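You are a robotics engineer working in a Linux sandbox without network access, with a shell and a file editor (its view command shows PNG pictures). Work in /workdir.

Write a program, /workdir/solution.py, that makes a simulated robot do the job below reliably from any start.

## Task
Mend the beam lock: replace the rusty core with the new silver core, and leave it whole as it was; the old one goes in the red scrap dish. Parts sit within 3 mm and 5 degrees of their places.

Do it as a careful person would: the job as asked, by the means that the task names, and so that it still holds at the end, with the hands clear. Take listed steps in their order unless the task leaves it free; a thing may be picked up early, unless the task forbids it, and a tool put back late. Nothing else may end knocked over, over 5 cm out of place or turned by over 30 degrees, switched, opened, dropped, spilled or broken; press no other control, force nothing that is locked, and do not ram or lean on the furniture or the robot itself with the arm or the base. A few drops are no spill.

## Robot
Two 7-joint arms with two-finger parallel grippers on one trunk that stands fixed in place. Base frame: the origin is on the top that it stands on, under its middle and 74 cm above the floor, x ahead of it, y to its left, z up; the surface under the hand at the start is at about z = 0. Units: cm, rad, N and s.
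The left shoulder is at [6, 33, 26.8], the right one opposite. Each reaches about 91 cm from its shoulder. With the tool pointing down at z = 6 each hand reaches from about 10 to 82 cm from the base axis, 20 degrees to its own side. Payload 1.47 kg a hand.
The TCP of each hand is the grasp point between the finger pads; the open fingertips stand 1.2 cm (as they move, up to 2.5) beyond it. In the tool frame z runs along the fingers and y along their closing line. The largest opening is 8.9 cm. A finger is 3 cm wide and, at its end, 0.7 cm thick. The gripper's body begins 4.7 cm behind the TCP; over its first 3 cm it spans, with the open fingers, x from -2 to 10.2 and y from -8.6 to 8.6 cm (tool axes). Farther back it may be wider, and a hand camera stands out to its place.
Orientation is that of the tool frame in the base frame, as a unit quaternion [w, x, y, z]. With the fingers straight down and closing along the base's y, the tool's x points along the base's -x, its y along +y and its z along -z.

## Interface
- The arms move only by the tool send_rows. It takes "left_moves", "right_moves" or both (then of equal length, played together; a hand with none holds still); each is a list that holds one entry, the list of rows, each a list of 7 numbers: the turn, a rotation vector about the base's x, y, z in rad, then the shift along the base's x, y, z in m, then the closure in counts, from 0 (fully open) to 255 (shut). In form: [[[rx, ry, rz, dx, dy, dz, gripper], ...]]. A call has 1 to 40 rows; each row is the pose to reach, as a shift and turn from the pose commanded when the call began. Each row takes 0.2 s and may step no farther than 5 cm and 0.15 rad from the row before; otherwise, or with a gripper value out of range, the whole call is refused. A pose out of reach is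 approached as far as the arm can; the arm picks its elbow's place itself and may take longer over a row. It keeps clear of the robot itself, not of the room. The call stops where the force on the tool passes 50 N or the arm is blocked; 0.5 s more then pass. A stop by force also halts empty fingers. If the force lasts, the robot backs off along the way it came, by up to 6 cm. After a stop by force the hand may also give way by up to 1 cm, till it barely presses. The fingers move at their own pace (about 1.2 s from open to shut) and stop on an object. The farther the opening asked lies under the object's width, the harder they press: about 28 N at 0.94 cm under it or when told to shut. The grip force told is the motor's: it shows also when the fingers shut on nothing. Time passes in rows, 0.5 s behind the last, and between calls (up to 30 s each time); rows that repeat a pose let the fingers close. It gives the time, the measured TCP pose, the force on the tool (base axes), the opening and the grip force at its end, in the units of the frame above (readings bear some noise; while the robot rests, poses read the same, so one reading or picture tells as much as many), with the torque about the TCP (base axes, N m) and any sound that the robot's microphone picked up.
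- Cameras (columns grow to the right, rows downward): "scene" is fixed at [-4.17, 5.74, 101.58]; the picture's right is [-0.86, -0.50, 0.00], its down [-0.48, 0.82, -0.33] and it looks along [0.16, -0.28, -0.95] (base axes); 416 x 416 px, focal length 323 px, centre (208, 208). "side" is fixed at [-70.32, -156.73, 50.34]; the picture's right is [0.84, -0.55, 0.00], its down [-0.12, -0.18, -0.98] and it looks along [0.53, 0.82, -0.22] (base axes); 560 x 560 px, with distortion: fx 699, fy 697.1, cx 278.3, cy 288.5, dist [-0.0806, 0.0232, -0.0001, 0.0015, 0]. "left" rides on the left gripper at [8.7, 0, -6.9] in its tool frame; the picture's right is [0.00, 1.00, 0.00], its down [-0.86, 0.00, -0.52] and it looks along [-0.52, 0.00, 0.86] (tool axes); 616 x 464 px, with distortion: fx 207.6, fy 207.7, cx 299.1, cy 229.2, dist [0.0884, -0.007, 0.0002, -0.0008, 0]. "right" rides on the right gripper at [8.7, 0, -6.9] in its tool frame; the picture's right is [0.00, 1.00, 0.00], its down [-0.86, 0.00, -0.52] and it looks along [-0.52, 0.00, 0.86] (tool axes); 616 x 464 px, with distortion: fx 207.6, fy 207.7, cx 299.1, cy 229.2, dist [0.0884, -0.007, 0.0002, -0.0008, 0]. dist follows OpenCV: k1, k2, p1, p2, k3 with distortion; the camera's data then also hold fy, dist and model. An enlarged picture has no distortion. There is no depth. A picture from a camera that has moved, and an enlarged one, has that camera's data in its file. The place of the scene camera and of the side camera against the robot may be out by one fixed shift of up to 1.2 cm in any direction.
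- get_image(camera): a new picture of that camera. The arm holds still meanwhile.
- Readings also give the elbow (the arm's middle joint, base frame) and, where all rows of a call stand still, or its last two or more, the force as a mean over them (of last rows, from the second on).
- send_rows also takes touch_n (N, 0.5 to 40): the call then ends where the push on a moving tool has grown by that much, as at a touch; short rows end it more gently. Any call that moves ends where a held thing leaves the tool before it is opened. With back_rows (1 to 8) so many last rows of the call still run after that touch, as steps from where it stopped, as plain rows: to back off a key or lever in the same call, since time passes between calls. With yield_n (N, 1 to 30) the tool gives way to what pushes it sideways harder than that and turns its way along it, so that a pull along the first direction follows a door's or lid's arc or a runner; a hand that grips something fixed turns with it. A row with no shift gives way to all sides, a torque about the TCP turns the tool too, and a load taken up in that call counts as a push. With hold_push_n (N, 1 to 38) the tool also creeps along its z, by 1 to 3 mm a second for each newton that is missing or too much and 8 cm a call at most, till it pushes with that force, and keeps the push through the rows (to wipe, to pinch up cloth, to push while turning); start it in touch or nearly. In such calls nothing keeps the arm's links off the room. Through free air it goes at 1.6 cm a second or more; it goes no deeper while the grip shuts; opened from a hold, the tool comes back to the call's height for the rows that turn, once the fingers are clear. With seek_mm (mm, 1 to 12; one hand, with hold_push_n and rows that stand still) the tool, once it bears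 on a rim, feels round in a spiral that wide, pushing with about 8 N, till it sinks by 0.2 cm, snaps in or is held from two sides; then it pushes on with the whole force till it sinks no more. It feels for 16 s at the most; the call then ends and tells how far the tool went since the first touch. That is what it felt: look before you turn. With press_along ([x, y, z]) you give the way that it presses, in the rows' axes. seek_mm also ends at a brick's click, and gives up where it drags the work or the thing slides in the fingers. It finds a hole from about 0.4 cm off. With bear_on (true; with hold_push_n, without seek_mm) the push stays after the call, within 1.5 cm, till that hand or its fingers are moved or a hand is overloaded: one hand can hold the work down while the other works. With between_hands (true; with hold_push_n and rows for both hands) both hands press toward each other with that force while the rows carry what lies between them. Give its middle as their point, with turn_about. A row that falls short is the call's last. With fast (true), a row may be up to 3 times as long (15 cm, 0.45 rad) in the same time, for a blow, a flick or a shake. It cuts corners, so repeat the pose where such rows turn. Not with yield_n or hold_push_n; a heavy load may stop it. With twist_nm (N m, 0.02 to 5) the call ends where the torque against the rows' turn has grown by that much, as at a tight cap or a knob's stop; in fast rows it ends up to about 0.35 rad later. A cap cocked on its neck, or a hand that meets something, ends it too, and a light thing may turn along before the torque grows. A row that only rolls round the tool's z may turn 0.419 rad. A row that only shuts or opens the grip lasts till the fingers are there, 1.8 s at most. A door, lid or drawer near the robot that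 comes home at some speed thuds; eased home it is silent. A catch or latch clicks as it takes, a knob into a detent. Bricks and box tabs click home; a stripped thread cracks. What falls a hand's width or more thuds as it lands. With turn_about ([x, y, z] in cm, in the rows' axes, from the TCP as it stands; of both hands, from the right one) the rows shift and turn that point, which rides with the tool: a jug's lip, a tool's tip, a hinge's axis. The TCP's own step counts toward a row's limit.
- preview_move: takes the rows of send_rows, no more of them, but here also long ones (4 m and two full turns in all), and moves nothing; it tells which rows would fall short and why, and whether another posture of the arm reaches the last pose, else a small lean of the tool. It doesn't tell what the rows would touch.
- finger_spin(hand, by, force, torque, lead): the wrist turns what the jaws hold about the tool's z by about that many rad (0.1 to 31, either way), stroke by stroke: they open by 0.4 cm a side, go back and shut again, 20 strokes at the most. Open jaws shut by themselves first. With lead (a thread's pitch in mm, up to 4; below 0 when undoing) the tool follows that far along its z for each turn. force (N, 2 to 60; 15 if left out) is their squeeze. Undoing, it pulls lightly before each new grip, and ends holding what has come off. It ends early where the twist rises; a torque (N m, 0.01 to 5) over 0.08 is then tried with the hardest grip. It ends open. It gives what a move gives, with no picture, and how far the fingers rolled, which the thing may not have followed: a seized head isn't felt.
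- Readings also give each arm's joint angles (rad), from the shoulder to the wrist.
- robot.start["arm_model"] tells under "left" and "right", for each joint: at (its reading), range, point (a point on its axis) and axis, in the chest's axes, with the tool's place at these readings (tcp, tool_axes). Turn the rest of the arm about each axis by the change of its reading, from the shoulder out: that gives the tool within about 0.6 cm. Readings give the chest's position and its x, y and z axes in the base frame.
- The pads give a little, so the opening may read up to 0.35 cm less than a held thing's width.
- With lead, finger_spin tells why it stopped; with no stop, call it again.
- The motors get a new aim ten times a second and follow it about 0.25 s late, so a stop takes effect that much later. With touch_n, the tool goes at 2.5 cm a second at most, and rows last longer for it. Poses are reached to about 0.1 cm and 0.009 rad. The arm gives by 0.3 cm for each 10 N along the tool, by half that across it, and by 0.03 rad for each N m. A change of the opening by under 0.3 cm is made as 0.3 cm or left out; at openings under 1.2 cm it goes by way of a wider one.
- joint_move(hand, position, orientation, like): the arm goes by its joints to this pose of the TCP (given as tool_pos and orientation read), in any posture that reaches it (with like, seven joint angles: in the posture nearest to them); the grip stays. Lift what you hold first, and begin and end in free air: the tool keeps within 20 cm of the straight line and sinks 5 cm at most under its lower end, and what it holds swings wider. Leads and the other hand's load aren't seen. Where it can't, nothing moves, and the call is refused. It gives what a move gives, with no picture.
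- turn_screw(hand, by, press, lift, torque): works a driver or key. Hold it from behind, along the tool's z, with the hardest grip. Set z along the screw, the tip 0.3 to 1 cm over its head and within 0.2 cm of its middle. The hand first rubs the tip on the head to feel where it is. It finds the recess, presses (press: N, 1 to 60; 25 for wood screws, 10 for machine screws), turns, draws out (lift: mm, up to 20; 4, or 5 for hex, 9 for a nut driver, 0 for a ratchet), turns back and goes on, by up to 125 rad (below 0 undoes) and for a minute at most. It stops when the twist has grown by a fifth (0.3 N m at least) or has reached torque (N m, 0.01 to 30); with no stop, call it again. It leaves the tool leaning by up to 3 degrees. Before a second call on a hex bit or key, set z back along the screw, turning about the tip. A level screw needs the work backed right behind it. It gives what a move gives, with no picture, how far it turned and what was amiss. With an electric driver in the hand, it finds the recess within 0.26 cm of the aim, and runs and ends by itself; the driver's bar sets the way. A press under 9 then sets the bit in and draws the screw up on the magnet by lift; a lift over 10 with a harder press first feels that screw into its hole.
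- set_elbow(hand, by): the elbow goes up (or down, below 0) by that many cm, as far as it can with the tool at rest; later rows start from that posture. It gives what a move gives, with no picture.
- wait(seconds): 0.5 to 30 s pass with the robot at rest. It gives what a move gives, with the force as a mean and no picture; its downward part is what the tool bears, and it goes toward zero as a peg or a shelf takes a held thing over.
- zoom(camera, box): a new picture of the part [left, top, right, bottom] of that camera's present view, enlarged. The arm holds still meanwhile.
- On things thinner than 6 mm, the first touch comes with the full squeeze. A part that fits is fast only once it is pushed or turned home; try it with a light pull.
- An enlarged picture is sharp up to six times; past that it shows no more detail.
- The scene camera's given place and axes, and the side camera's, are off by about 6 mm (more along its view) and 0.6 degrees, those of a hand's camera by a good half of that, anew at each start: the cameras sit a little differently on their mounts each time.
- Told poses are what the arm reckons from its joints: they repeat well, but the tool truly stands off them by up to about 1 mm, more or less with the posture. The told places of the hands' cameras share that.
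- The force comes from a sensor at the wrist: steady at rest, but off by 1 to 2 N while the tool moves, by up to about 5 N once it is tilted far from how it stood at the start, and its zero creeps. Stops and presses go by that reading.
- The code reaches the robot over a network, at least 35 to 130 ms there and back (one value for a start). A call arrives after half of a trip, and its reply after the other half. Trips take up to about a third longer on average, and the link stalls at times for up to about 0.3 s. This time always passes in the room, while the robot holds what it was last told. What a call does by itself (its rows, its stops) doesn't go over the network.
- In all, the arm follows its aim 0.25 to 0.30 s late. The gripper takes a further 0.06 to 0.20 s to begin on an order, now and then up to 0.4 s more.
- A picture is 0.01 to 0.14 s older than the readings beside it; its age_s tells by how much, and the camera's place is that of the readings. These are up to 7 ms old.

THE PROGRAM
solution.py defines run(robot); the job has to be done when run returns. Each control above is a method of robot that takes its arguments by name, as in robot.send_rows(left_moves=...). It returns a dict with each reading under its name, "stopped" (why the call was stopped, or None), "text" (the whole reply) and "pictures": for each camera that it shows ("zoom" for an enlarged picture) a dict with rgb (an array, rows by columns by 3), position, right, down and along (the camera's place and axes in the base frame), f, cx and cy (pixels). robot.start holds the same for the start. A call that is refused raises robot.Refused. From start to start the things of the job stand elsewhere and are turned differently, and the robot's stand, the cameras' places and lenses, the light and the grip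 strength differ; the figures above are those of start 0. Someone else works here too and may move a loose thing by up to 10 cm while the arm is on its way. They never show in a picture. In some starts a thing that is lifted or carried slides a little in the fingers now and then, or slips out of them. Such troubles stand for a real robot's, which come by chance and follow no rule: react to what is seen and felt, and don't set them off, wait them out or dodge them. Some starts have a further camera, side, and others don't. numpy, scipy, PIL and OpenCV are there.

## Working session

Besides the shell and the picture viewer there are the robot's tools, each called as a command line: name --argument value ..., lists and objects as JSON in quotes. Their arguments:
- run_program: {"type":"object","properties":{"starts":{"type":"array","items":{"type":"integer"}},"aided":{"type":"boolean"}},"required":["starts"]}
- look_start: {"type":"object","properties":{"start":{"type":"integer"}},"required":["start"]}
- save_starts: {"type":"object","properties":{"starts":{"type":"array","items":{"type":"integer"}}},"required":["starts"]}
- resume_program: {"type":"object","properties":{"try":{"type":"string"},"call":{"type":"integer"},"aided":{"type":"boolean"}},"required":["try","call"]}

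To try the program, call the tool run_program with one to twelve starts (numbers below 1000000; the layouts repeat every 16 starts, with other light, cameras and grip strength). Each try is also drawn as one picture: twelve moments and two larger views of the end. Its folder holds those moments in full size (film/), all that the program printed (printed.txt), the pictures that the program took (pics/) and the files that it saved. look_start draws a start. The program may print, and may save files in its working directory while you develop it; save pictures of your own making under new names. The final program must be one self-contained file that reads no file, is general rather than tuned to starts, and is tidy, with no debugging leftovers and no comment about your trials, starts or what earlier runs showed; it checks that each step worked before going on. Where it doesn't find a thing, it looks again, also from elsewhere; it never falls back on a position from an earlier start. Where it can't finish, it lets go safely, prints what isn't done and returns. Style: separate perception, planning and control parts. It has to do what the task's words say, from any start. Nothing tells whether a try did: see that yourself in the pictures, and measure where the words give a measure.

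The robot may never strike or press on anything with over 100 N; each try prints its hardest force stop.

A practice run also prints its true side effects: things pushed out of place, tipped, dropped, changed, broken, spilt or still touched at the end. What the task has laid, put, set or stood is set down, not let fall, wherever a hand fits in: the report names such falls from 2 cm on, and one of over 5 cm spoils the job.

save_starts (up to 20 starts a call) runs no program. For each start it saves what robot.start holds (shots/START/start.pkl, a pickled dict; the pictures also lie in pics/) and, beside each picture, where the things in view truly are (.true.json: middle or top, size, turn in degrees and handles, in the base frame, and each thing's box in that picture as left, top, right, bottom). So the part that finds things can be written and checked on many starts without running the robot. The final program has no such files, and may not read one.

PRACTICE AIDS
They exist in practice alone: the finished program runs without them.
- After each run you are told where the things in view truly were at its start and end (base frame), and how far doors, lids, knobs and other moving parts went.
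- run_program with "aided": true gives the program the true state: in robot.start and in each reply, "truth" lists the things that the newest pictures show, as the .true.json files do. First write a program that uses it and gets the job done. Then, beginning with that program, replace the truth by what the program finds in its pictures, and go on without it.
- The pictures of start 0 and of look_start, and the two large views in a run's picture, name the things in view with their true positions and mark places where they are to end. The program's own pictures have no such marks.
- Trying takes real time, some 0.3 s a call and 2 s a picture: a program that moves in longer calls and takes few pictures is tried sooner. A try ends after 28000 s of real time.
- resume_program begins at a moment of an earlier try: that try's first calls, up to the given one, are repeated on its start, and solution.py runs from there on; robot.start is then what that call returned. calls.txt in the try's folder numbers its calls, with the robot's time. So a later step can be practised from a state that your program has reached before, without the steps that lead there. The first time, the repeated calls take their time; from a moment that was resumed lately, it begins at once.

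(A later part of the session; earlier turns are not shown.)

```bash
cd /workdir; cat src/b3_scene.py
```

```text
# =============================================================================
# Perception: the things of the job, and where they are
# =============================================================================

def box(middle, half, frame=Pose()):
    return frame @ Pose(middle), np.array(half, float)


def lying(height, slope, roll=0.0):
    """The pose of a part on its side, with its tip at a height and its head toward +x."""
    return Pose([0, 0, height], spin(Y, np.pi / 2 - slope) @ spin(UP, np.pi / 2 + roll))


def from_above(height, yaw):
    """The two ways for the tool to take an upright part, in the part's frame."""
    return [Pose([0, 0, height], spin(UP, yaw + half_turn) @ DOWN) for half_turn in (0, np.pi)]


@dataclass(eq=False)
class Thing:
    name: str
    shape: Shape                # seen from near
    boxes: list                 # what the arms keep clear of
    size: float                 # the radius of the part of it that is looked at
    spot: tuple                 # the middle of that part
    outline: Shape = None       # seen from afar, where that differs
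    colour: object = None       # a test of (red, green, blue) that holds around its spot
    yaws: tuple = (0, 2 * np.pi)    # how it may be turned
    base: object = None         # the thing or hand that carries it
    local: Pose = None          # its pose there, or in the room; None while it isn't known
    trace: np.ndarray = None    # where it was when it went missing

    @property
    def pose(self):
        return self.base.pose @ self.local if self.base else self.local

    def put(self, pose, base=None):
        self.base, self.local = base, pose

    def lose(self):
        self.trace = self.pose.pos
        self.put(None)


@dataclass(eq=False)
class Socket:
    """A hole that takes a part."""
    base: Thing
    seats: list                 # the part's poses in it
    depth: float                # how far the part goes in
    lean: float = 0             # how far it may lean there


@dataclass(eq=False)
class Part(Thing):
    """A part of the lock. Its frame has its origin at its lower end, and z up when it is fitted."""
    length: float = 0
    width: float = 0            # between the pads
    grips: list = ()
    home: Socket = None         # in the lock
    berth: Socket = None        # in the stand
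    rests: list = ()            # how it may lie on level ground
    stem: tuple = None          # where (the most z) and how wide it is held while the other hand takes its head
    play: tuple = ()            # how far it may turn in the fingers, about the tool's axes
    in_grip: Shape = None       # seen from a hand that is set to take its head, where that differs
    round: bool = False         # whether its head can be gripped from all sides
    fallen: bool = False        # whether it lies where it fell, and not where it was set down

    @property
    def middle(self):
        return self.pose([0, 0, self.length / 2])

    @property
    def upright(self):
        return self.pose.rot[2, 2] > 0.88

    @property
    def upside_down(self):
        return self.pose.rot[2, 2] < -0.97

    def on_table(self, pose):
        """Whether it rests on the bare table at a pose."""
        return any(abs(abs(rest.rot[2, 2]) - abs(pose.rot[2, 2])) < 0.07
                   and abs(rest([0, 0, self.length / 2])[2] - pose([0, 0, self.length / 2])[2]) < 0.2
                   and (self.stem or abs(pose.rot[2, 2]) > 0.995) for rest in self.rests)

    @property
    def thinnest(self):
        """The least width at which the fingers can have a hold on it."""
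        return min(self.width, self.stem[1] if self.stem else self.length)

    @property
    def balls(self):
        return [[*point, 0.5] for point in self.shape.points[::40]]


def either_way(*place):
    return [Pose(place), Pose(place).turned(UP, np.pi)]


class Scene:
    """What is known of the things on the table."""

    def __init__(self):
        self.lock = lock = Thing(
            "beam lock", HOUSING_SHAPE, [box([0, 0, 2.3], [19.8, 5.5, 2.3]), box([0, 0, 2.48], [19.8, 3.5, 2.48]),
                                         box([0, 0, 3.85], [2.8, 4.7, 3.85])]
            + [box([0, 0, -0.6], [3.1, 2.3, 0.6], Pose([14.5, 2.5 * s, 6.2], spin(X, 0.46 * s))) for s in (-1, 1)],
            6.0, (0, 0, 8), BEAM_SHAPE)
        self.stand = stand = Thing(
            "stand", STAND_SHAPE, [box([0, 0, 0.45], [6.5, 5.5, 0.45])]
            + [box([x, y, top / 2], [a, b, top / 2]) for a, b, top, x, y in STAND_BLOCKS], 8.5, (0, 1, 0.9),
            colour=lambda r, g, b: (r > 1.25 * b) & (r < 1.8 * g))
        self.dish = Thing(
            "scrap dish", DISH_SHAPE, [box([0, 0, 0.2], [6.5, 5, 0.2])]
            + [box([6.3 * s, 0, 1.5], [0.2, 5, 1.5]) for s in (-1, 1)]
            + [box([0, 4.8 * s, 1.5], [6.5, 0.2, 1.5]) for s in (-1, 1)], 9.5, (0, 0, 1.5),
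            colour=lambda r, g, b: r > 1.6 * g)
        self.leaflet = Thing(
            "leaflet", LEAFLET_SHAPE, [box([0, 3, 15], [21, 3, 15.5], SHEET), box([0, 12, 4], [21, 8, 4])],
            24.0, (0, 2, 4), yaws=(-2.6, -0.5))
        self.key = Part(
            "key", KEY_SHAPE, [box([0, 0, 2.65], [1.2, 0.5, 2.65])], 4.0, (0, 0, 4.1),
            colour=lambda r, g, b: b > 1.26 * g, length=5.3, width=0.6, grips=from_above(5.55, 0),
            home=Socket(lock, [Pose([0, 0, 6.15])], 2.35), berth=Socket(stand, either_way(3.4, -2, 0.9), 1.4, 0.2),
            rests=[lying(0.3, 0)], stem=(2.2, 0.68), play=(0.015, 0.05, 0.01))
        self.pin = Part(
            "ring pin", PIN_SHAPE, [box([0, 0, 2.35], [1.1, 0.4, 2.35])], 3.6, (0, 0, 2.4),
            length=4.7, width=0.24, grips=from_above(5.4, 0),
            home=Socket(lock, [Pose([0, 2.8, 6.2])], 2.3), berth=Socket(stand, either_way(3.4, 3, 0.9), 1.4, 0.2),
            rests=[lying(0.66, -0.12), lying(0.1, 0.11)], stem=(1.9, 0.24), play=(0.02, 0.05, 0.02), in_grip=PIN_EDGE_ON)
        self.plate = Part(
            "plate", PLATE_SHAPE, [box([0, 0, 0.4], [1.7, 4.2, 0.4])], 6.0, (0, 0, 0.8),
            length=0.8, width=3.4, grips=from_above(2.57, np.pi / 2),
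            home=Socket(lock, [Pose([0, 0, 7.7])], 0.8),
            rests=[Pose()], play=(0.02, 0.06, 0.01))
        self.old_core = self.core("rusty core", lambda r, g, b: r > 1.3 * b)
        self.new_core = self.core("new core", lambda r, g, b: r < 1.5 * b)
        self.things = [self.lock, self.stand, self.dish, self.leaflet,
                       self.key, self.pin, self.plate, self.old_core, self.new_core]
        for part in (self.key, self.pin, self.plate, self.old_core):
            part.put(part.home.seats[0], lock)

    def core(self, name, colour):
        return Part(
            name, CORE_SHAPE, [box([0, 0, 1.6], [0.95, 0.95, 1.6])], 3.0, (0, 0, 2.4), CORE_BARREL, colour,
            length=3.2, width=1.48, grips=from_above(5.04, np.pi / 2),
            home=Socket(self.lock, either_way(0, 0, 5.3), 2.2),
            rests=[lying(0.6, 0.164), Pose(), Pose([0, 0, 3.2], DOWN)], stem=(1.55, 1.2), play=(0.02, 0.06, 0.06), in_grip=CORE_BARREL, round=True)

    def known(self):
        return [thing for thing in self.things
                if thing.local is not None and (thing.base is None or thing.base.pose is not None)]

    def standing(self, but=None):
        """The known things that no hand holds."""
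        return [thing for thing in self.known() if thing is not but and thing.base in (None, *self.things)]

    def lies_free(self, part, pose):
        """Whether a part at a pose rests on the bare table, apart from the other parts."""
        return part.on_table(pose) and all(np.linalg.norm((other.middle - pose(part.spot))[:2]) > 3.2 for other in self.standing(part)
                                           if isinstance(other, Part) and other.base is None)

    def ground(self, points, but=None):
        """The height of what a thing would lie on at each point."""
        heights = np.zeros(len(points))
        for thing in self.standing(but):
            if thing in (self.lock, self.stand, self.dish) or (thing is self.plate and thing.base):
                for frame, half in thing.boxes:
                    top = thing.pose @ frame @ Pose(half[2] * UP)
                    on_top = points - np.outer(top.local(points)[:, 2] / top.rot[2, 2], UP)
                    over = np.all(np.abs(top.local(on_top)[:, :2]) < half[:2], axis=1)
                    heights[over] = np.maximum(heights[over], on_top[over, 2])
        return heights


def best_of(fits, near=None):
    """Of some poses with their supports, the one that is borne out best; a small move from a pose is preferred."""
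    return max(fits, key=lambda entry: entry[1] - (0.1 * sum(near.gap(entry[0])) if near else 0), default=(near, 0))


class Eyes:
    """Finds things with the hands' cameras, and enters them in the scene."""

    MOUNT = Pose([8.67, 0, -6.9], spin(Y, -np.radians(31.16)) @ spin(UP, np.pi / 2))
    SURE = 0.52     # the share of a shape's edges that a picture has to bear out
    LIKELY = 0.4    # the same, for a thing that is expected at its place
    CERTAIN = 0.63  # the same, for a small part that may be anywhere
    LEANS = [spin(axis, angle) for axis in (X, Y) for angle in (-0.55, 0.55)]

    def __init__(self, robot, scene):
        self.robot, self.scene = robot, scene
        self.mounts = {side: self.MOUNT for side in SIDES}

    # ---- pictures

    def picture(self, hand, point, radius):
        """An enlarged picture of what lies within a radius of a point, and the tool's pose with it."""
        lens = self.robot.start["pictures"][hand.side]
        frame = np.array(lens["rgb"].shape[1::-1])
        seen = (hand.pose @ self.mounts[hand.side]).local(point)
        ray = seen[:2] / max(seen[2], 1)
        half = np.clip(lens["f"] * radius / max(seen[2], 1), frame[0] / 12, frame[0] / 2) * frame / frame[0]
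        middle = lens["f"] * ray * (1 + lens["dist"][0] * min(ray @ ray, 2)) + [lens["cx"], lens["cy"]]
        middle = np.clip(middle, half, frame - half)
        corners = [int(round(value)) for value in np.r_[middle - half, middle + half]]
        picture = self.robot.zoom(camera=hand.side, box=corners)["pictures"]["zoom"]
        axes = Rotation.from_matrix(np.c_[picture["right"], picture["down"], picture["along"]]).as_matrix()
        return picture, Pose(hand.pose.pos, axes @ self.MOUNT.rot.T)

    def view(self, hand, point, radius, subjects=()):
        """A view in which the grippers and all things but the subjects may block the sight."""
        picture, tool = self.picture(hand, point, radius)
        shapes = [gripper_shape(one.opening).at(one.pose) for one in (hand, hand.other)]
        shapes += [shape.at(thing.pose) for thing in self.scene.known() if thing not in subjects
                   for shape in (thing.shape, thing.outline) if shape]
        return View(picture, tool @ self.mounts[hand.side], [hull for shape in shapes for hull in shape.hulls])

    def finger_sights(self, hand):
        """Views of the two fingers at their present opening, in the tool frame."""
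        tips = [[0, s * hand.opening / 2, fingertip(hand.opening) - 0.8] for s in (-1, 1)]
        tips = tips if hand.opening > 2 else [np.mean(tips, 0)]
        return [(View(self.picture(hand, hand.pose(tip), 3.2)[0], self.MOUNT), finger_lines(hand.opening))
                for tip in tips]

    def calibrate(self, side, sights):
        """Finds how a camera sits on its hand from where it sees the fingers. Tells whether it could."""
        pose, support = best_of(
            fit(sights, Pose(), self.MOUNT, [0.3] * 3 + [0.008] * 3, 0.2, start.shifted(depth * self.MOUNT.rot[:, 2]))
            for start in search(*sights[-1], [Pose()], grid(1.0, 0.06, self.MOUNT.rot.T[:2]), 0.06, 1)
            for depth in (0, -0.5, 0.5))
        log('  calibrated', side, support, (pose.inverse() @ self.MOUNT).pos - self.MOUNT.pos)
        if support > self.SURE:
            self.mounts[side] = pose.inverse() @ self.MOUNT
        return support > self.SURE

    # ---- things that stand or lie on the table

    def whole(self, thing):
        """The thing with the parts that are fitted to it, and their shape."""
        if isinstance(thing, Part):
            return [thing], thing.outline or thing.shape
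        fitted = [part for part in self.scene.things if part.base is thing is self.scene.lock]
        return [thing, *fitted], sum((part.shape.at(part.local) for part in fitted), thing.shape)

    def refine(self, view, thing, guess, reach):
        """The pose near a guess, at its height and lean, that fits a view best, and its support."""
        shape, middle = self.whole(thing)[1], guess(np.multiply(thing.spot, 0.6))
        pivot, step = Pose(middle, spin(UP, np.arctan2(guess.rot[1, 2], guess.rot[0, 2]))), thing.size / 50
        loose = isinstance(thing, Part)
        turns = [nudged(guess, pivot, [0, 0, 0, 0, 0, angle]) for angle in np.arange(-3, 4) * (0.06 if loose else 0.03)]
        raised = loose and not thing.on_table(guess)
        doubts = [0.5, 0.5, 0.15 if raised else 0.04, 0.05 * raised, 0.05 * raised + 0.02 * loose, 0.1]
        return best_of(fit([(view, shape)], start, pivot, doubts, 2 * step)
                       for start in search(view, shape, turns, grid(reach, step), step, 2))

    def right_side(self, views, thing, pose):
        """The plate's outline is the same from both sides: its pose, turned over if its word isn't where it should be."""
        if thing is not self.scene.plate:
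            return pose
        turned = Pose([0, 0, thing.length], DOWN)
        pose = pose if pose.rot[2, 2] > 0 else pose @ turned
        letters = pose(PLATE_LETTERS)
        busy = max(view.around(view.clearness.max(0) > 0.7, letters, 0)[view.shows(letters)].sum() / len(letters)
                   for view in views)
        log('   letters', busy)
        return pose if busy > 0.1 else pose @ turned

    def locate(self, hand, thing, at=None):
        """Measures a thing that should be about where it was. Tells whether it is there."""
        point = thing.pose(thing.spot if at is None else at)
        view = self.view(hand, point, thing.size, self.whole(thing)[0])
        pose, support = self.refine(view, thing, thing.pose, 1.3)
        note('locate', hand, thing, view, pose, support)
        enough = self.LIKELY if pose and pose.gap(thing.pose)[0] < 0.5 else self.SURE
        if support > enough:
            thing.put(pose)
        return support > enough

    def candidates(self, view, thing, rest, lean, point, radius):
        """The likeliest poses of a thing that rests in a given way, level or leaning, within a radius of a point."""
        loose, shape = isinstance(thing, Part), thing.outline or thing.shape
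        step = max(0.2, thing.size / 25, radius / 55)
        shifts = grid(radius, step) + [point[0], point[1], 0]
        if lean is not None:
            rest = Pose(rot=lean) @ rest
            rest = rest.shifted(-rest(shape.points)[:, 2].min() * UP)
            near = [self.scene.ground(shifts + aside, thing) for aside in circle(0.6 * thing.size, 0)[::3]]
            shifts[:, 2] = np.min(near, 0)
            shifts = shifts[np.ptp(near, axis=0) > 0.8]
        elif loose:
            shifts[:, 2] = self.scene.ground(shifts, thing)
        if not len(shifts):
            return []
        rest = rest.shifted(rest(thing.spot) * [-1, -1, 0])
        spots = shifts + rest(thing.spot)
        leaflet = self.scene.leaflet
        likely = view.shows(spots, leaflet.shape.at(leaflet.pose).hulls if loose else []) & (shifts[:, 0] > 0)
        if thing.colour:
            likely &= view.around(thing.colour(*np.moveaxis(view.rgb + 4.0, 2, 0)), spots, thing.size / 6) > 0.4
        if loose:
            likely &= view.around(view.clearness.max(0), spots, thing.size / 2) > 0.06
            for other in self.scene.standing(thing):
                if isinstance(other, Part) and other.base is None:
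                    likely &= np.linalg.norm(spots - other.pose(other.spot), axis=1) > 1.2
        apart = np.clip(1.5 * step / np.linalg.norm(rest(shape.points)[:, :2], axis=1).max(), 0.065, 0.5)
        turns = [Pose.level(0, 0, 0, yaw) @ rest for yaw in np.arange(*thing.yaws, apart)]
        return search(view, shape, turns, shifts[likely], step, 3) if likely.any() else []

    def suspects(self, hand, thing, point, radius):
        """Where a thing, turned any way, may be within a radius of a point: poses with supports, the best first."""
        subjects, shape = self.whole(thing)
        view = self.view(hand, point, 1.2 * radius + thing.size / 2, subjects)
        ways = [(Pose(), None)]
        if isinstance(thing, Part):
            ways = [(rest, None) for rest in thing.rests] + [(thing.rests[0], lean) for lean in self.LEANS]
        fits, closer = [], []
        for rest, lean in ways:
            if best_of(fits)[1] > self.CERTAIN + 0.05:
                break
            for guess in self.candidates(view, thing, rest, lean, point, radius):
                spot = guess(thing.spot)
                close = next((close for close in closer if np.linalg.norm(close.project(spot) - close.size / 2) < 90), None)
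                if close is None:
                    if best_of(fits)[1] > self.CERTAIN + 0.05:
                        break
                    close = self.view(hand, spot, 1.4 * thing.size, subjects)
                    closer.append(close)
                for half_turn in (0, np.pi) if thing in (self.scene.lock, self.scene.plate) else (0,):
                    pose, support = self.refine(close, thing, guess.turned(UP, half_turn), max(0.6, thing.size / 8))
                    if support > self.LIKELY - 0.1:
                        seen = close.shows(pose(shape.points[::5])).mean()
                        fits.append((self.right_side([close], thing, pose), support * min(1, seen / 0.7)))
                        note(f'discover {guess.score:.2f} {"" if lean is None else "lean"}', hand, thing, close, *fits[-1])
        return sorted(fits, key=lambda entry: -entry[1])

    def discover(self, hand, thing, point, radius):
        """Looks for a thing that stands on the table within a radius of a point. Tells whether it is there."""
        pose, support = best_of(self.suspects(hand, thing, point, radius))
        if support > self.SURE:
            thing.put(pose)
        return support > self.SURE

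    def resolve(self, hand, views, part, guesses):
        """Finds the height and lean of a part from two views, near some guesses. Tells whether both bear it out."""
        shape, middle, fits = part.outline or part.shape, [0, 0, part.length / 2], []
        turns = [Pose(guess(middle), spin(UP, yaw) @ spin(X, about_x) @ spin(Y, about_y) @ guess.rot) @ Pose(middle).inverse()
                 for guess in guesses for yaw in (-0.24, -0.12, 0, 0.12, 0.24)
                 for about_x, about_y in itertools.product((-0.6, -0.3, 0, 0.3, 0.6), repeat=2)]
        for first, second in (views, views[::-1]):
            for start in search(first, shape, turns, grid(1.5, 0.12), 0.12, 4):
                start = fit([(first, shape)], start, Pose(start(middle)), [0.3, 0.3, 0.3, 0.1, 0.1, 0.1], 0.2)[0]
                along = np.outer(np.arange(-30, 31) * 0.1, unit(start(middle) - first.camera.pos))
                for start in search(second, shape, [start], along, 0.1, 1):
                    for reach in (0.4, 0.15):
                        start, support = fit([(view, shape) for view in views], start, Pose(start(middle)),
                                             [0.5, 0.5, 0.5, 0.2, 0.2, 0.2], reach)
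                    points = start(shape.points[::5])
                    if points[:, 2].min() > -0.4:
                        fits.append((start, support * min(1, np.mean([view.shows(points) for view in views]) / 0.6)))
        pose, support = best_of(fits)
        for view in views: note('resolve', hand, part, view, pose, support)
        if support > self.SURE:
            part.put(self.right_side(views, part, pose))
        return support > self.SURE

    def is_bare(self, hand, pose, half):
        """Tells whether a patch of the table shows no edges."""
        view = self.view(hand, pose.pos, 1.3 * max(half))
        points = pose(grid(1, 0.05) * [*half, 0])
        in_sight = np.all([view.shows(points + aside) for aside in circle(0.8, 0)[::6]], 0)
        edges = view.around(view.edge_maps(3).max(0).repeat(3, 0).repeat(3, 1), points, 0) > 0.75
        busy = (edges & in_sight).sum() / max(in_sight.sum(), 1)
        log('  bare', busy, view.index)
        return busy < 0.05

    # ---- parts in a hand or in a socket

    def match(self, view, part, guess, pivot, doubts, turns, shifts):
        """Fits a part near a guess, starting from the best of some turns about a pivot and some shifts."""
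        shape = part.in_grip or part.shape
        starts = search(view, shape, [nudged(guess, pivot, np.r_[0, 0, 0, turn]) for turn in turns], shifts, 0.06, 3)
        pose, support = best_of((fit([(view, shape)], guess, pivot, doubts, 0.12, start)
                                 for start in [guess, *starts]), guess)
        if part.round:      # only its slot tells how a core is turned
            rolls = [pose.turned(UP, roll) for roll in np.arange(-16, 16) * np.pi / 32]
            slot, clear = best_of(
                fit([(view, CORE_SLOT)], start, start @ Pose(part.length * UP), [0.1, 0.1, 0.01, 0, 0, 0.1], 0.08)
                for start in [pose, *search(view, CORE_SLOT, rolls, grid(0.16, 0.04, pose.rot.T[:2]), 0.04, 3)])
            return Pose(pose.pos, slot.rot), min(support, clear)
        return pose, support

    def measure_hold(self, hand, sure_of_height):
        """Measures how the held part sits in the fingers. Tells whether it is seen there.

        A shift along the line of sight hardly shows: the part is taken to have kept its height, or else its lean."""
        part = hand.part
        view = self.view(hand, part.pose([0, 0, 0.45 * part.length]), 0.9 * part.size, [part])
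        doubts = [0.3, 0.04, 0.012, *part.play] if sure_of_height else [0.012, 0.04, 0.4, *np.multiply(part.play, [1, 0.15, 1])]
        pose, support = self.match(view, part, part.pose, hand.pose @ Pose([0, 0, 1.5]), doubts,
                                   np.outer(np.arange(-8, 9) * 0.04, Y), grid(0.9, 0.06, hand.pose.rot.T[[0, 2]]))
        note('hold', hand, part, view, pose, support)
        if support > self.LIKELY:
            log('   slid', (hand.pose.inverse() @ pose).pos - part.local.pos, rotvec(hand.pose.rot.T @ pose.rot @ part.local.rot.T))
            part.put(hand.pose.inverse() @ pose, hand)
        return support > self.LIKELY

    def measure_offer(self, hand, part):
        """Measures the part that the other hand holds out, head first. Tells whether it is seen."""
        view = self.view(hand, part.pose([0, 0, 0.7 * part.length]), part.size, [part])
        pose, support = self.match(view, part, part.pose, part.pose @ Pose([0, 0, part.length / 2]),
                                   [0.2, 0.2, 0.1, 0.04, 0.04, 0.1], np.outer(np.arange(-4, 5) * 0.1, UP),
                                   grid(0.8, 0.06, part.pose.rot.T[:2]))
        note('offer', hand, part, view, pose, support)
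        if support > self.LIKELY:
            part.put(part.base.pose.inverse() @ pose, part.base)
        return support > self.LIKELY

    def measure_seat(self, hand, part, socket, seat, enough):
        """Measures a part that may stand in a socket, fully in or not. Tells whether it is there."""
        guess = socket.base.pose @ seat
        view = self.view(hand, guess([0, 0, 0.75 * part.length]), part.size, [part])
        turns = grid(socket.lean, 0.05)
        pose, support = self.match(view, part, guess, guess @ Pose([0, 0, socket.depth / 2]),
                                   [0.03, 0.03, 0.05 if socket.lean else 0.3, *[0.02 + socket.lean] * 3], turns,
                                   np.outer(np.arange(-0.06, 0.2 if socket.lean else socket.depth, 0.06), UP))
        note('seat', hand, part, view, pose, support)
        if support > enough:
            part.put(socket.base.pose.inverse() @ pose, socket.base)
        return support > enough
```

```bash
cd /workdir; sed -n 1,330p src/c_plan.py
```

```text
# =============================================================================
# Planning
# =============================================================================

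# The arm stretched upward, from its shoulder: a point on each joint's axis, and the TCP.
JOINT_POINTS = np.array([[0, 0, 0], [0, 0, 0], [0, 0, 0], [5.25, 0, 29.3],
                         [-2.5, 0, 63.55], [-2.5, 0, 63.55], [-10.1, 0, 73.25]])
STRETCHED_TOOL = Pose([-10.1, 0, 88.23], np.diag([-1.0, -1.0, 1.0]))

# Balls that cover the stretched right arm (the left is its mirror image): link, x, y, z, radius.
ARM_BALLS = np.array(
    [[0, 0, 0, z, 5.2] for z in (-24, -20, -16, -12)]
    + [[1, 0, -0.5, -8, 5.2], [1, 0, -1, -4, 5.2], [1, 0, -1.5, 0, 5.4], [1, 0, 3, 0, 5.2]]
    + [[2, 0, 8, 0, 5.4], [2, 0, 8.3, 5, 5.2], [2, 0, 8.3, 10, 5.4], [2, 0, 3, 10, 5.2], [2, 0, -0.5, 10, 5.2],
       [2, 0, 0, 15, 5]]
    + [[3, 0, 0, 20, 5], [3, 2.5, 1.5, 25, 5], [3, 5.25, 3, 29.3, 5], [3, 5.25, -2, 29.3, 5]]
    + [[4, 5.25, -6.5, 29.3, 5], [4, 1.5, -7, 34, 4.6], [4, -2.5, -6.5, 38.5, 4.8], [4, -2.5, -0.5, 38.5, 4.8],
       [4, -2.5, 0, 43, 4.6]]
    + [[5, -2.5, 0, 48, 4.5], [5, -2.5, -3.5, 53, 3.6], [5, -2.5, -6, 58, 3.4], [5, -2.5, -5.5, 63.55, 4]]
    + [[6, -2.5, 1.5, 63.55, 4.4], [6, -6.3, 0.5, 64, 4.4], [6, -10.1, 0, 64.5, 4.4], [6, -10.1, 0, 68.5, 4.2]])

# Balls that cover the gripper's body and its camera, in the tool frame: x, y, z, radius.
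HAND_BALLS = np.array([[0, 0, -15.5, 4.2], [0, 0, -12, 4.2], [0, -1.5, -9, 3.6], [0, 1.5, -9, 3.6],
                       [5, 0, -10, 2.6], [8.5, -1.6, -7.7, 2.3], [8.5, 1.6, -7.7, 2.3]])


def finger_balls(opening):
    """Balls that cover the two fingers and their links, in the tool frame."""
    half, tip = opening / 2, fingertip(opening)
    one = [[0, 3.2 + 0.35 * half, -6, 2.0], [0, 1.9 + 0.85 * half, tip - 5.2, 1.9], [0, half + 0.6, tip - 3, 1.5]]
    one += [[x, half + 0.35, tip - 0.6, 0.6] for x in (-1, 0, 1)]
    return np.vstack([one, np.multiply(one, [1, -1, 1, 1])])


class Hold(enum.Enum):
    """How a part sits in a hand."""
    HEAD = "ready to be fitted"
    END = "so that the other hand can take it by its head"
    BODY = "only good for moving it"


@dataclass
class Plan:
    """A way to take a lying part, or to shove it."""
    rank: float = -np.inf       # about 0 for a plain grip
    poses: list = ()            # of the tool, from above the part on
    opening: float = 0
    hold: Hold = None           # None for a shove
    side: str = None


SPARE_OPENING = 1.0
HOVER = 6.0


def crowding(room):
    """How much a small gap around the gripper, or an overlap, lowers the rank of a pose."""
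    return min(room - 0.2, 0) + 5 * min(room, 0)


def approach(tool, height=HOVER):
    return [tool.shifted(height * UP), tool]


def plumb(tool, over):
    """The pose of the tool nearest to a given one that points straight down, over a point."""
    return Pose([over[0], over[1], tool.pos[2]], spin(UP, (tool @ Pose(rot=DOWN)).yaw) @ DOWN)


def arch(begin, end, turn, bow, rise):
    """Poses in short steps from one to another: up, across with a turn and a bow away from the robot, and down."""
    top = max(begin.pos[2], end.pos[2]) + rise
    first, last = (np.r_[pose.pos[:2], top] for pose in (begin, end))

    def shares(length, angle=0.0):
        return np.linspace(0, 1, 1 + int(np.ceil(max(length / 2.5, angle / 0.13))))[1:]

    return ([begin] + [begin.shifted(share * (first - begin.pos)) for share in shares(top - begin.pos[2])]
            + [Pose(first + share * (last - first) + bow * np.sin(np.pi * share) * X, spin(turn, share) @ begin.rot)
               for share in shares(np.linalg.norm(last - first) + 2 * bow, np.linalg.norm(turn))]
            + [end.shifted((1 - share) * (last - end.pos)) for share in shares(top - end.pos[2])])


class Kinematics:
    """Forward and inverse kinematics of one arm."""

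    def __init__(self, start, side):
        model = start["arm_model"][side]
        self.shoulder = np.add(start["chest position"], model["point"][0])
        self.sense = np.sign(model["axis"][0][2])
        self.axes = [Y if k % 2 else UP * self.sense for k in range(7)]
        self.low, self.high = np.array(model["range"]).T

    def frames(self, joints):
        """How each link has moved from the stretched arm, for many postures: turns and shifts."""
        joints = np.atleast_2d(joints)
        turns, shifts = [np.tile(np.eye(3), (len(joints), 1, 1))], [np.tile(self.shoulder, (len(joints), 1))]
        for axis, point, angle in zip(self.axes, JOINT_POINTS, joints.T):
            turn = turns[-1] @ spin(axis, angle)
            shifts.append(shifts[-1] + turns[-1] @ point - turn @ point)
            turns.append(turn)
        return np.stack(turns, 1), np.stack(shifts, 1)

    def tool(self, joints):
        turns, shifts = self.frames(joints)
        return Pose(shifts[0, 7], turns[0, 7]) @ STRETCHED_TOOL

    def balls(self, joints, opening, load=None):
        """Centres (posture, ball, xyz), radii and links of the balls that cover the arm."""
        hand = np.vstack([HAND_BALLS, finger_balls(opening), np.reshape([] if load is None else load, (-1, 4))])
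        links = np.r_[ARM_BALLS[:, 0], np.full(len(hand), 7)].astype(int)
        points = np.vstack([ARM_BALLS[:, 1:4] * [1, self.sense, 1], STRETCHED_TOOL(hand[:, :3])])
        turns, shifts = self.frames(joints)
        centres = np.einsum("nbij,bj->nbi", turns[:, links], points) + shifts[:, links]
        return centres, np.r_[ARM_BALLS[:, 4], hand[:, 3]], links

    def postures(self, pose, step=0.05):
        """All postures within the joints' ranges that reach a pose, sampled over the last joint."""
        q7 = np.arange(self.low[6], self.high[6], step)
        link6 = pose.rot @ STRETCHED_TOOL.rot.T @ spin(self.axes[6], -q7)
        reach = pose.pos + link6 @ (JOINT_POINTS[5] - STRETCHED_TOOL.pos) - self.shoulder
        upper, fore = JOINT_POINTS[3], JOINT_POINTS[5] - JOINT_POINTS[3]
        cosine = ((reach ** 2).sum(1) - upper @ upper - fore @ fore) / (2 * np.linalg.norm(upper) * np.linalg.norm(fore))
        keep = np.abs(cosine) < 1
        if not keep.any():
            return np.zeros((0, 7))
        q7, link6, along = q7[keep], link6[keep], unit(reach[keep])
        q4 = np.arccos(cosine[keep]) + np.arctan2(upper[0], upper[2]) - np.arctan2(fore[0], fore[2])
        bend = spin(Y, q4)
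        own_along = unit(upper + bend @ fore)
        own_across = np.cross(Y, own_along)
        # The elbow swings about the line to the wrist until the forearm is square to joint 6.
        axis6 = link6[:, :, 1]
        lean = (axis6 * along).sum(1)
        first = axis6 - lean[:, None] * along
        size = np.linalg.norm(first, axis=1) + 1e-9
        first /= size[:, None]
        cosine = -lean * (bend[:, :, 2] * own_along).sum(1) / (size * (bend[:, :, 2] * own_across).sum(1))
        sine = np.sqrt(np.maximum(1 - cosine ** 2, 0))
        found = []
        for swing, flip in itertools.product((1, -1), (1, -1)):
            across = cosine[:, None] * first + swing * sine[:, None] * np.cross(along, first)
            link3 = (np.stack([along, across, np.cross(along, across)], 2)
                     @ np.stack([own_along, own_across, np.cross(own_along, own_across)], 1))
            wrist = np.swapaxes(link3 @ bend, 1, 2) @ link6
            joints = np.c_[self.sense * np.arctan2(flip * link3[:, 1, 2], flip * link3[:, 0, 2]),
                           flip * np.arccos(np.clip(link3[:, 2, 2], -1, 1)),
                           self.sense * np.arctan2(flip * link3[:, 2, 1], -flip * link3[:, 2, 0]), q4,
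                           self.sense * np.arctan2(-wrist[:, 0, 1], wrist[:, 1, 1]),
                           np.arctan2(-wrist[:, 2, 0], wrist[:, 2, 2]), q7]
            found.append(joints[(np.abs(cosine) <= 1) & (self.slack(joints) > 0)])
        return np.vstack(found)

    def slack(self, joints):
        """The least distance of any joint from an end of its range."""
        return np.minimum(joints - self.low, self.high - joints).min(-1)

    def follow(self, joints, pose):
        """Where many postures end when they go to a pose with the least joint motion.

        Also gives how freely each can move there (the Jacobian's least singular value)."""
        joints = np.array(joints, float)
        for _ in range(40):
            turns, shifts = self.frames(joints)
            tcp = turns[:, 7] @ STRETCHED_TOOL.pos + shifts[:, 7]
            left = np.c_[pose.pos - tcp, 25 * rotvec(pose.rot @ np.swapaxes(turns[:, 7] @ STRETCHED_TOOL.rot, 1, 2))]
            axes = np.einsum("nkij,kj->nki", turns[:, :7], np.array(self.axes))
            points = np.einsum("nkij,kj->nki", turns[:, :7], JOINT_POINTS) + shifts[:, :7]
            rates = np.concatenate([np.cross(axes, tcp[:, None] - points), 25 * axes], 2)
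            square = np.swapaxes(rates, 1, 2) @ rates
            size = np.linalg.norm(left, axis=1)
            if np.percentile(size, 90) < 0.01:
                break
            left *= np.minimum(1, 2.5 / (size + 1e-9))[:, None]
            joints += (rates @ np.linalg.solve(square + 0.3 * np.eye(6), left[..., None]))[..., 0]
        freedom = np.sqrt(np.maximum(np.linalg.eigvalsh(square)[:, 0], 0))
        return joints, np.where(size < 0.1, freedom, 0)


class Room:
    """The space that the arms may use, and the boxes in it that they keep clear of."""

    def __init__(self, scene):
        self.scene = scene
        self.low, self.high = np.array([-35.0, -70.0, 0.0]), np.array([68.0, 49.0, 88.0])
        self.fixed = [box([-2, 0, 6], [9.5, 3.5, 6]),       # the camera mast and its foot
                      box([0, 0, 45], [2.2, 2.2, 45], Pose([0, 0, 10], spin(Y, -0.245)))]

    def widen(self, points, by):
        """Takes the space to either side of some points as free of walls."""
        sideways = np.reshape(points, (-1, 3))[:, 1]
        self.low[1], self.high[1] = min(self.low[1], sideways.min() - by), max(self.high[1], sideways.max() + by)

    def to_things(self, points, parts=True, but=None):
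        """How far each point is from the nearest box."""
        boxes = self.fixed + [(thing.pose @ frame, half) for thing in self.scene.standing(but)
                              if parts or not isinstance(thing, Part) for frame, half in thing.boxes]
        if self.scene.leaflet.pose is None:
            boxes.append(box([50, 0, 14], [20, 100, 14]))    # what hasn't been seen yet
        least = np.inf
        for frame, half in boxes:
            out = np.abs(frame.local(points)) - half
            least = np.minimum(least, np.linalg.norm(np.maximum(out, 0), axis=-1) + np.minimum(out.max(-1), 0))
        return least

    def to_bounds(self, points):
        """How far each point is from the bounds, along each axis."""
        return np.minimum(points - self.low, self.high - points)

    def distance(self, points, parts):
        """How far each point is from the bounds and from the nearest box."""
        return np.minimum(self.to_bounds(points).min(-1), self.to_things(points, parts))


class Planner:
    """Chooses postures, and joint paths between them."""

    # Raised and pointing ahead, with the shoulder's bulge turned away from the work.
    REST = np.array([2.4, 0.35, -2.4, 1.75, 0.0, 1.55, 0.0])
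    TRUNK_MARGIN = 1.5      # the robot keeps its hands this far from its columns and shoulders
    MEETINGS = np.array([[28, 0, 15], [28, 0, 22], [30, 0, 30], [36, 0, 36]])

    def __init__(self, start, room):
        self.arms = {side: Kinematics(start, side) for side in SIDES}
        self.room = room
        self.random = np.random.default_rng(0)
        self.dead_ends = []     # (side, pose) that an arm has failed to get to
        self.misses = []        # poses at which the fingers have failed to get hold of a part

    def clearance(self, side, joints, opening, other=None, load=None):
        """The least gap of each posture to the room, to the arm itself and to the other arm.

        Without a load (balls in the tool frame) the fingers are at work and may touch things."""
        arm = self.arms[side]
        centres, radii, links = arm.balls(joints, opening, load)
        other_joints, other_opening = other or (self.REST, 0.0)
        theirs, their_radii, their_links = self.arms[other_side(side)].balls(other_joints, other_opening)
        their_radii = their_radii + self.TRUNK_MARGIN * (their_links <= 2)

        def least_gap(one, one_radii, two, two_radii):
            square = (one ** 2).sum(-1)[:, :, None] + (two ** 2).sum(-1)[:, None] - 2 * one @ np.swapaxes(two, 1, 2)
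            return (np.sqrt(np.maximum(square, 0)) - one_radii[:, None] - two_radii).min((1, 2))

        travelling = load is not None
        body = (links > 1) & ((radii > 1.6) | travelling)
        gaps = [(self.room.distance(centres[:, body], travelling) - radii[body]).min(1) * (1 if travelling else 2),
                least_gap(centres[:, body], radii[body], theirs, their_radii)]
        for near, far, margin in ((links <= 2, links >= 5, self.TRUNK_MARGIN), (links == 0, links == 4, 0),
                                  ((links == 3) | (links == 4), links == 7, 0), (links == 5, links == 7, -2)):
            gaps.append(least_gap(centres[:, near], radii[near], centres[:, far], radii[far]) - margin)
        return np.min(gaps, 0)

    def rate(self, side, joints, poses, opening, other):
        """Takes postures through some poses. Gives where they end, and their merits: -1 for those of no use."""
        arm, joints, merit = self.arms[side], np.array(joints), np.ones(len(joints))
        for pose in poses:
            alive = merit > -0.2
            if alive.any():
                there, freedom = arm.follow(joints[alive], pose)
                joints[alive] = there
                merit[alive] = np.min([merit[alive], self.clearance(side, there, opening, other) / 5, (freedom - 1.5) / 7,
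                                       arm.slack(there) / 0.35, (1.7 - np.abs(there[:, 1])) / 0.7], 0)
        for distance, angle in (poses[0].gap(pose) for one, pose in self.dead_ends if one == side and poses):
            if distance < 9:
                merit = np.minimum(merit, 0.5) - (0.35 if angle < 0.3 else 0.2)
        return joints, np.where(merit > -0.2, merit, -1)

    def worth(self, side, joints, poses, later, opening, other):
        """How well postures serve for some poses and, less weighty, for going on to later ones."""
        joints, now = self.rate(side, joints, poses, opening, other)
        then = self.rate(side, joints, later, opening, other)[1]
        return np.where(now > -1, np.minimum(now, 0.5) + 0.1 * now + 0.6 * np.clip(then, -0.2, 0.4), -1)

    def starts(self, side, poses, opening, other=None):
        """Postures at the first pose from which the arm can go through all poses, and their merits."""
        joints, merit = self.rate(side, self.arms[side].postures(poses[-1], 0.1), poses[::-1], opening, other)
        return joints[merit > -1], merit[merit > -1]

    def choices(self, side, poses, later, opening, near, other):
        """Such postures with their worth; first those that are good, natural and near to a given one."""
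        joints = self.starts(side, poses, opening, other)[0]
        worth = self.worth(side, joints, poses, later, opening, other)
        order = np.argsort(np.abs(joints) @ [0, 0.1, 0, 0, 0.1, 0, 0] + 0.04 * np.linalg.norm(joints - near, axis=1) - worth)
        return joints[order], worth[order]

    def merit(self, side, poses, opening):
        """How well an arm reaches some poses: 1 with ease, under 0 not at all."""
        return self.starts(side, poses, opening)[1].max(initial=-1)

    def ease(self, hand, poses):
        """How well an arm reaches some poses, above all without a change of its posture: 1 at the best."""
        direct = self.rate(hand.side, hand.joints[None], poses, hand.opening, None)[1][0]
        merit = direct if direct > 0.5 else self.merit(hand.side, poses, hand.opening)
        return min(merit, 0.5) + np.clip(direct, -0.2, 0.5)

    def glides(self, side, joints, begin, end, opening, other, load):
        """Clear ways for the tool from one pose to another, the low and short ones first, with their last postures."""
        arm, turn = self.arms[side], rotvec(end.rot @ begin.rot.T)
        angle = np.linalg.norm(turn)
        turns = [turn, turn * (1 - 2 * np.pi / angle)] if angle > 1 else [turn]
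        for turn, bow, rise in itertools.product(turns, (0, 5, 10), (0, 3, 7, 12)):
            way, postures = arch(begin, end, turn, bow, rise), [np.array([joints])]
            for pose in way:
                there, freedom = arm.follow(postures[-1], pose)
                if freedom[0] < 2 or arm.slack(there)[0] < 0.05:
                    break
                postures.append(there)
            else:
                gaps = self.clearance(side, np.vstack(postures[1:]), opening, other, load)
                places = np.array([pose.pos for pose in way])
                # An end may be tighter than the way has to be; the margin grows with the distance from it.
                margin = np.min([gaps[k] - 0.3 + 0.15 * np.linalg.norm(places - places[k], axis=1) for k in (0, -1)], 0)
                if np.all(gaps > np.minimum(margin, 2.0)):
                    yield way, postures[-1]

    def path(self, side, begin, end, opening, other, load):
        """Postures from begin to end with clear straight stretches between them."""
        arm = self.arms[side]
        at_ends = self.clearance(side, np.array([begin, end]), opening, other, load)

        def clear(a, b):
            joints = np.linspace(a, b, 2 + int(np.abs(b - a).max() / 0.04))
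            margin = np.min([np.minimum(gap - 0.4 + 6 * np.linalg.norm(joints - posture, axis=1), 3.0)
                             for gap, posture in zip(at_ends, (begin, end))], 0)
            return np.all(self.clearance(side, joints, opening, other, load) > margin)

        if clear(begin, end):
            return [begin, end]
```

```bash
cd /workdir; sed -n 331,600p src/c_plan.py
```

```text
        trees = [[[begin]], [[end]]]
        for attempt in range(1500):
            spread = 0.3 + attempt / 300
            aim = begin + self.random.random() * (end - begin) + self.random.normal(0, spread, 7)
            aim = np.clip(aim, arm.low + 0.15, arm.high - 0.15)
            grown, waiting = trees[attempt % 2], trees[1 - attempt % 2]
            branch = min(grown, key=lambda way: np.linalg.norm(way[-1] - aim))
            aim = branch[-1] + (aim - branch[-1]) * min(1, 0.8 / np.linalg.norm(aim - branch[-1]))
            if not clear(branch[-1], aim):
                continue
            grown.append(branch + [aim])
            partner = min(waiting, key=lambda way: np.linalg.norm(way[-1] - aim))
            if clear(aim, partner[-1]):
                way = grown[-1] + partner[::-1]
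                return self.shorten(way[::-1] if attempt % 2 else way, clear)
        return None

    def shorten(self, way, clear):
        for _ in range(60):
            if len(way) < 3:
                break
            i, j = np.sort(self.random.choice(len(way) - 1, 2, replace=False))
            a, b = (way[k] + self.random.random() * (way[k + 1] - way[k]) for k in (i, j))
            if clear(a, b):
                way = way[:i + 1] + [a, b] + way[j + 1:]
        short, k = [way[0]], 0
        while k < len(way) - 1:
            k = next(j for j in range(len(way) - 1, k, -1) if j == k + 1 or clear(way[k], way[j]))
            short.append(way[k])
        return short

    # ---- grips and places

    def elbow_room(self, part, tool, opening):
        """The least gap between the things around a part and a gripper at it."""
        edges = gripper_shape(round(min(opening, FULL_OPENING), 1)).points
        balls = np.vstack([np.c_[edges, np.zeros(len(edges))], HAND_BALLS + [0, 0, 0, 0.5]])
        centres = tool(balls[:, :3]) + 0.15 * UP
        return (np.minimum(self.room.to_things(centres, but=part), centres[:, 2] + 0.2) - balls[:, 3]).min()

    def openness(self, points, but=None):
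        """How far each point is from the things, from the walls and from where the arms' columns hinder the hands."""
        columns = np.min([np.linalg.norm((points - arm.shoulder)[:, :2], axis=1) for arm in self.arms.values()], 0)
        return np.min([self.room.to_things(points, but=but), self.room.to_bounds(points)[:, :2].min(1), columns - 8], 0)

    def missed(self, tool):
        """How often the fingers have failed at about this pose."""
        return sum(old.gap(tool)[0] < 1 and abs(old.rot[:, 1] @ tool.rot[:, 1]) > 0.9 for old in self.misses)

    def best_in_reach(self, plans):
        """The best of some plans with the arm that serves it best; a hard reach lowers a plan's rank."""
        best = Plan()
        for plan, side in itertools.product(sorted(plans, key=lambda plan: -plan.rank), SIDES):
            if plan.rank < best.rank:
                break
            merit = self.merit(side, plan.poses, plan.opening)
            rank = plan.rank + 4 * min(merit - 0.25, 0) + 0.05 * (merit - 1)
            if merit > -0.15 and rank > best.rank:
                best = replace(plan, rank=rank, side=side)
        return best

    @staticmethod
    def tool_at(part, grip):
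        """The tool's pose for a grip. A part that leans a little in its hole is taken from straight above."""
        tool = part.pose @ grip
        return plumb(tool, part.pose(0.8 * part.length * UP)) if part.base else tool

    def top_grip(self, part, targets):
        """The hand and the grip that reach an upright part and go on to one of its targets best, and the poses there."""
        options, opening = [], part.width + 1.5
        for side, grip in itertools.product(SIDES, part.grips):
            poses = approach(self.tool_at(part, grip))
            if part.base is None and self.elbow_room(part, poses[-1], part.width + SPARE_OPENING) < 0:
                continue
            joints = self.starts(side, poses, opening)[0]
            for later in [approach(target @ grip) for target in targets] or [[]]:
                there = self.merit(side, later, opening) if later else 1
                if len(joints) and there > -1:
                    worth = self.worth(side, joints, poses, later, opening, None).max()
                    options.append((worth + min(there, 0.4), side, grip, later))
        return max(options, key=lambda entry: entry[0])[1:] if options else None

    @staticmethod
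    def loose_grips(part):
        """Ways to take a part that lies about: the tool's pose, the width, the kind of hold and the risk of a miss.

        Fingers that close askew turn the part until it lies along them."""
        points, axis = part.pose((part.outline or part.shape).points), part.pose.rot[:, 2 if part.stem else 1]
        on_end = part.round and abs(axis[2]) > 0.95
        for turn in np.arange(0, 3.1, np.pi / (8 if on_end else 16)):
            frame = Pose.level(*part.pose.pos[:2], 0, np.arctan2(axis[1], axis[0]) + turn)
            lengths, _, heights = frame.local(points).T
            middle, askew = frame.local(part.middle)[0], bool(turn and not on_end)
            if askew:
                ways = [(middle + off, 0, 2.0, Hold.BODY) for off in np.arange(-4, 5) * 0.22]
            else:
                ways = [(along, lean, 2.0, Hold.BODY) for along in np.arange(lengths.min() - 0.2, lengths.max() + 0.7, 0.5)
                        for lean in (0, -0.45, 0.45, -0.8, 0.8)]
            if on_end and part.upside_down:
                ways += [(0, 0, part.stem[0] - 0.2, Hold.END)]
            elif not turn and part.stem and abs(axis[2]) < 0.3:
                ways += [(part.stem[0] - back, 0, 2.0, Hold.END) for back in (1.5, 1.8, 2.1)]
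            elif not turn and not part.stem and part.upside_down:
                ways += [(along, 0, 2.0, Hold.END) for along in (-3.6, 3.6)]
            for (along, lean, depth, hold), half_turn, higher in itertools.product(ways, (0, np.pi), (0, 0.3)):
                near = heights[np.abs(lengths - along) < 1.6]
                height = max(heights.min() + 0.1, near.min() - 0.2, near.max() - depth) + higher
                tips = (frame @ Pose([along, 0, height], spin(UP, half_turn) @ DOWN).turned(Y, lean)
                        @ Pose([1.3 * np.sign(lean), 0, 0]))
                x, y, z = tips.local(points).T
                covered, beside = y[(np.abs(x) < 1.0) & (z < -0.2)], y[(np.abs(x) < 1.8) & (z < 0.1)]
                risk = 0.9 * abs(lean) + 0.2 * higher + (0.3 + 0.3 * abs(along - middle)) * askew + 0.04 * abs(along - middle)
                if hold is Hold.END and not higher:
                    width = part.stem[1] if part.stem else part.width
                    yield tips @ Pose([0, 0, -fingertip(width)]), width, hold, risk
                elif hold is Hold.BODY and len(covered) and np.ptp(beside) < FULL_OPENING - 0.4:
                    width = np.ptp(beside)      # a square grip has to have the widest part between its pads
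                    if askew or np.ptp(covered) > width - 0.12:
                        yield tips @ Pose([0, beside.min() + width / 2, -fingertip(width)]), width, hold, risk

    def loose_grip(self, part, to_hand_over):
        """The best way to take a lying part; if it can be, one that lets the other hand take it over."""
        best = {}
        for tool, width, hold, risk in self.loose_grips(part):
            opening = width + SPARE_OPENING
            room = self.elbow_room(part, tool, opening)
            rank = (crowding(room) - risk - 0.7 * self.missed(tool) - 0.02 * width
                    - 0.1 * (tool.rot[:, 0] @ part.pose.rot[:, 2] > 0.5)
                    + (hold is Hold.END and room > 0.05) * (1 if to_hand_over else 0.4))
            kind = (hold, *tool.rot.round(2).flat)
            if room > -0.5 and rank > best.get(kind, Plan()).rank:
                best[kind] = Plan(rank, approach(tool), opening, hold)
        return self.best_in_reach(best.values())

    def shove(self, part):
        """The best way for shut fingers to push a part to where it has more room."""
        points, middle = part.pose((part.outline or part.shape).points[::5]), part.middle
        lowest, options = points[:, 2].min(), []
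        ring = np.vstack([circle(radius, lowest + 0.5, *middle[:2]) for radius in (2, 3.5)])
        for heading, length in itertools.product(np.arange(24) * np.pi / 12, (2.5, 5)):
            frame = Pose.level(*middle[:2], lowest, heading)
            shift = length * frame.rot[:, 0]
            gain = np.subtract(*(np.clip(self.openness(ring + by, part), -0.4, 0.4).mean() for by in (shift, 0)))
            in_the_way = self.room.to_things(points + np.outer(np.arange(1, 6) / 5, shift)[:, None], parts=False).min()
            if gain < 0.02 or in_the_way < -0.35 or self.room.scene.ground((middle + shift)[None], part)[0] < lowest - 1.3:
                continue
            back, some = frame.local(points)[:, 0].min() - 0.3, []
            for quarters, aside, lean, height in itertools.product(
                    range(4), (0, -0.6, 0.6), (0, -0.3, 0.3), (0.1, 0.5 * (middle[2] - lowest))):
                broadside = quarters % 2
                tips = [back - (0.8 if broadside else 1.7), aside, height + abs(lean) * (1.3 if broadside else 0.5)]
                tool = (frame @ Pose(tips, spin(X, lean) @ spin(UP, quarters * np.pi / 2) @ DOWN)
                        @ Pose([0, 0, -fingertip(0)]))
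                poses = approach(tool) + [tool.shifted(shift + 0.3 * frame.rot[:, 0])]
                room = min(self.elbow_room(part, tool.shifted(share * shift), 0) for share in (0, 0.5, 1))
                some.append(Plan(crowding(room) + gain + min(in_the_way, 0) + 0.1 * broadside - 0.3 * abs(aside)
                                 - abs(lean) - 0.7 * self.missed(tool) - 0.7, poses))
            options += sorted(some, key=lambda plan: -plan.rank)[:2]
        return self.best_in_reach(options)

    def bare_spot(self, hand, radius):
        """A pose of the tool, at the slant at which it took its part, over a spot with room for a radius around it."""
        spots = grid(60, 2) + [0, self.room.scene.lock.pose.pos[1], 0]
        spots = spots[(spots[:, 0] > 12) & (spots[:, 0] < 48)]
        room = self.openness(spots + 0.5 * UP)
        cost = np.linalg.norm((spots - hand.pose.pos)[:, :2], axis=1) + 15 * np.maximum(radius + 2 - room, 0)
        options, tried = [], []
        for k in np.argsort(cost):
            if len(tried) < 12 and all(np.linalg.norm(spots[k] - old) > 5 for old in tried):
                tried.append(spots[k])
                for yaw in np.array([0, 1, -1, 2, -2, 3, -3, 4]) * np.pi / 4:
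                    tool = Pose(spots[k] + 2.7 * UP, spin(UP, yaw) @ hand.slant)
                    options.append((self.ease(hand, approach(tool)) - 0.005 * cost[k] - 0.02 * abs(yaw), tool))
                    if options[-1][0] > 0.9 - 0.005 * cost[k]:
                        return tool
        return max(options, key=lambda entry: entry[0])[1]

    def lookout(self, point, height, hands):
        """A hand and a pose of its tool from which its camera looks down on a point."""
        options = []
        for away in (0, 6, 12):
            place = np.r_[point[:2] + away * unit(np.subtract([27, 0], point[:2]) + 1e-6), height]
            for hand, yaw in itertools.product(hands, np.arange(4) * np.pi / 2):
                tool = Pose(place, spin(UP, yaw) @ DOWN)
                options.append((self.ease(hand, [tool]) - 0.03 * away - 0.01 * yaw
                                - 0.002 * np.linalg.norm(place - hand.pose.pos), hand, tool))
            if max(entry[0] for entry in options) > 0.75:
                break
        return max(options, key=lambda entry: entry[0])[1:]

    def offer(self, giver):
        """The tool's pose for holding a part out to the other hand, with both tools leaning about alike."""
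        part, options = giver.part, []
        theirs = -part.local.rot[:, 2]
        apart = unit(UP - theirs)
        up = 0.3 * X * (theirs[2] < -0.8) - (UP + theirs)
        up, aside = unit(up - apart * (up @ apart)), apart * (1 if giver.side == "right" else -1)
        for k, (place, lean) in enumerate(itertools.product(self.MEETINGS, (0, -0.5, 0.5))):
            rot = spin(Y, lean) @ np.array([np.cross(aside, up), aside, up])
            tool = Pose(place - rot @ part.local.pos, rot)
            grip = self.head_grip(part, tool)
            options.append((self.ease(giver, [tool]) + 2 * min(self.merit(
                giver.other.side, [grip @ Pose([0, 0, -5]), grip], part.width + 1.3), 0.5) - 0.02 * k, tool))
            if options[-1][0] > 1.7:
                break
        return max(options, key=lambda entry: entry[0])[1]

    @staticmethod
    def head_grip(part, giver, near=None):
        """How to take the head of a part that a tool at a pose holds out: with the camera away from that tool."""
        tools = [giver @ part.local @ grip for grip in part.grips]
        if part.round:
            away = tools[0].rot.T @ giver.rot[:, 2]
            return tools[0].turned(UP, np.arctan2(away[1], away[0]))
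        if near:
            return min(tools, key=lambda tool: tool.gap(near)[1])
        return max(tools, key=lambda tool: tool.rot[:, 0] @ (X + UP))
```

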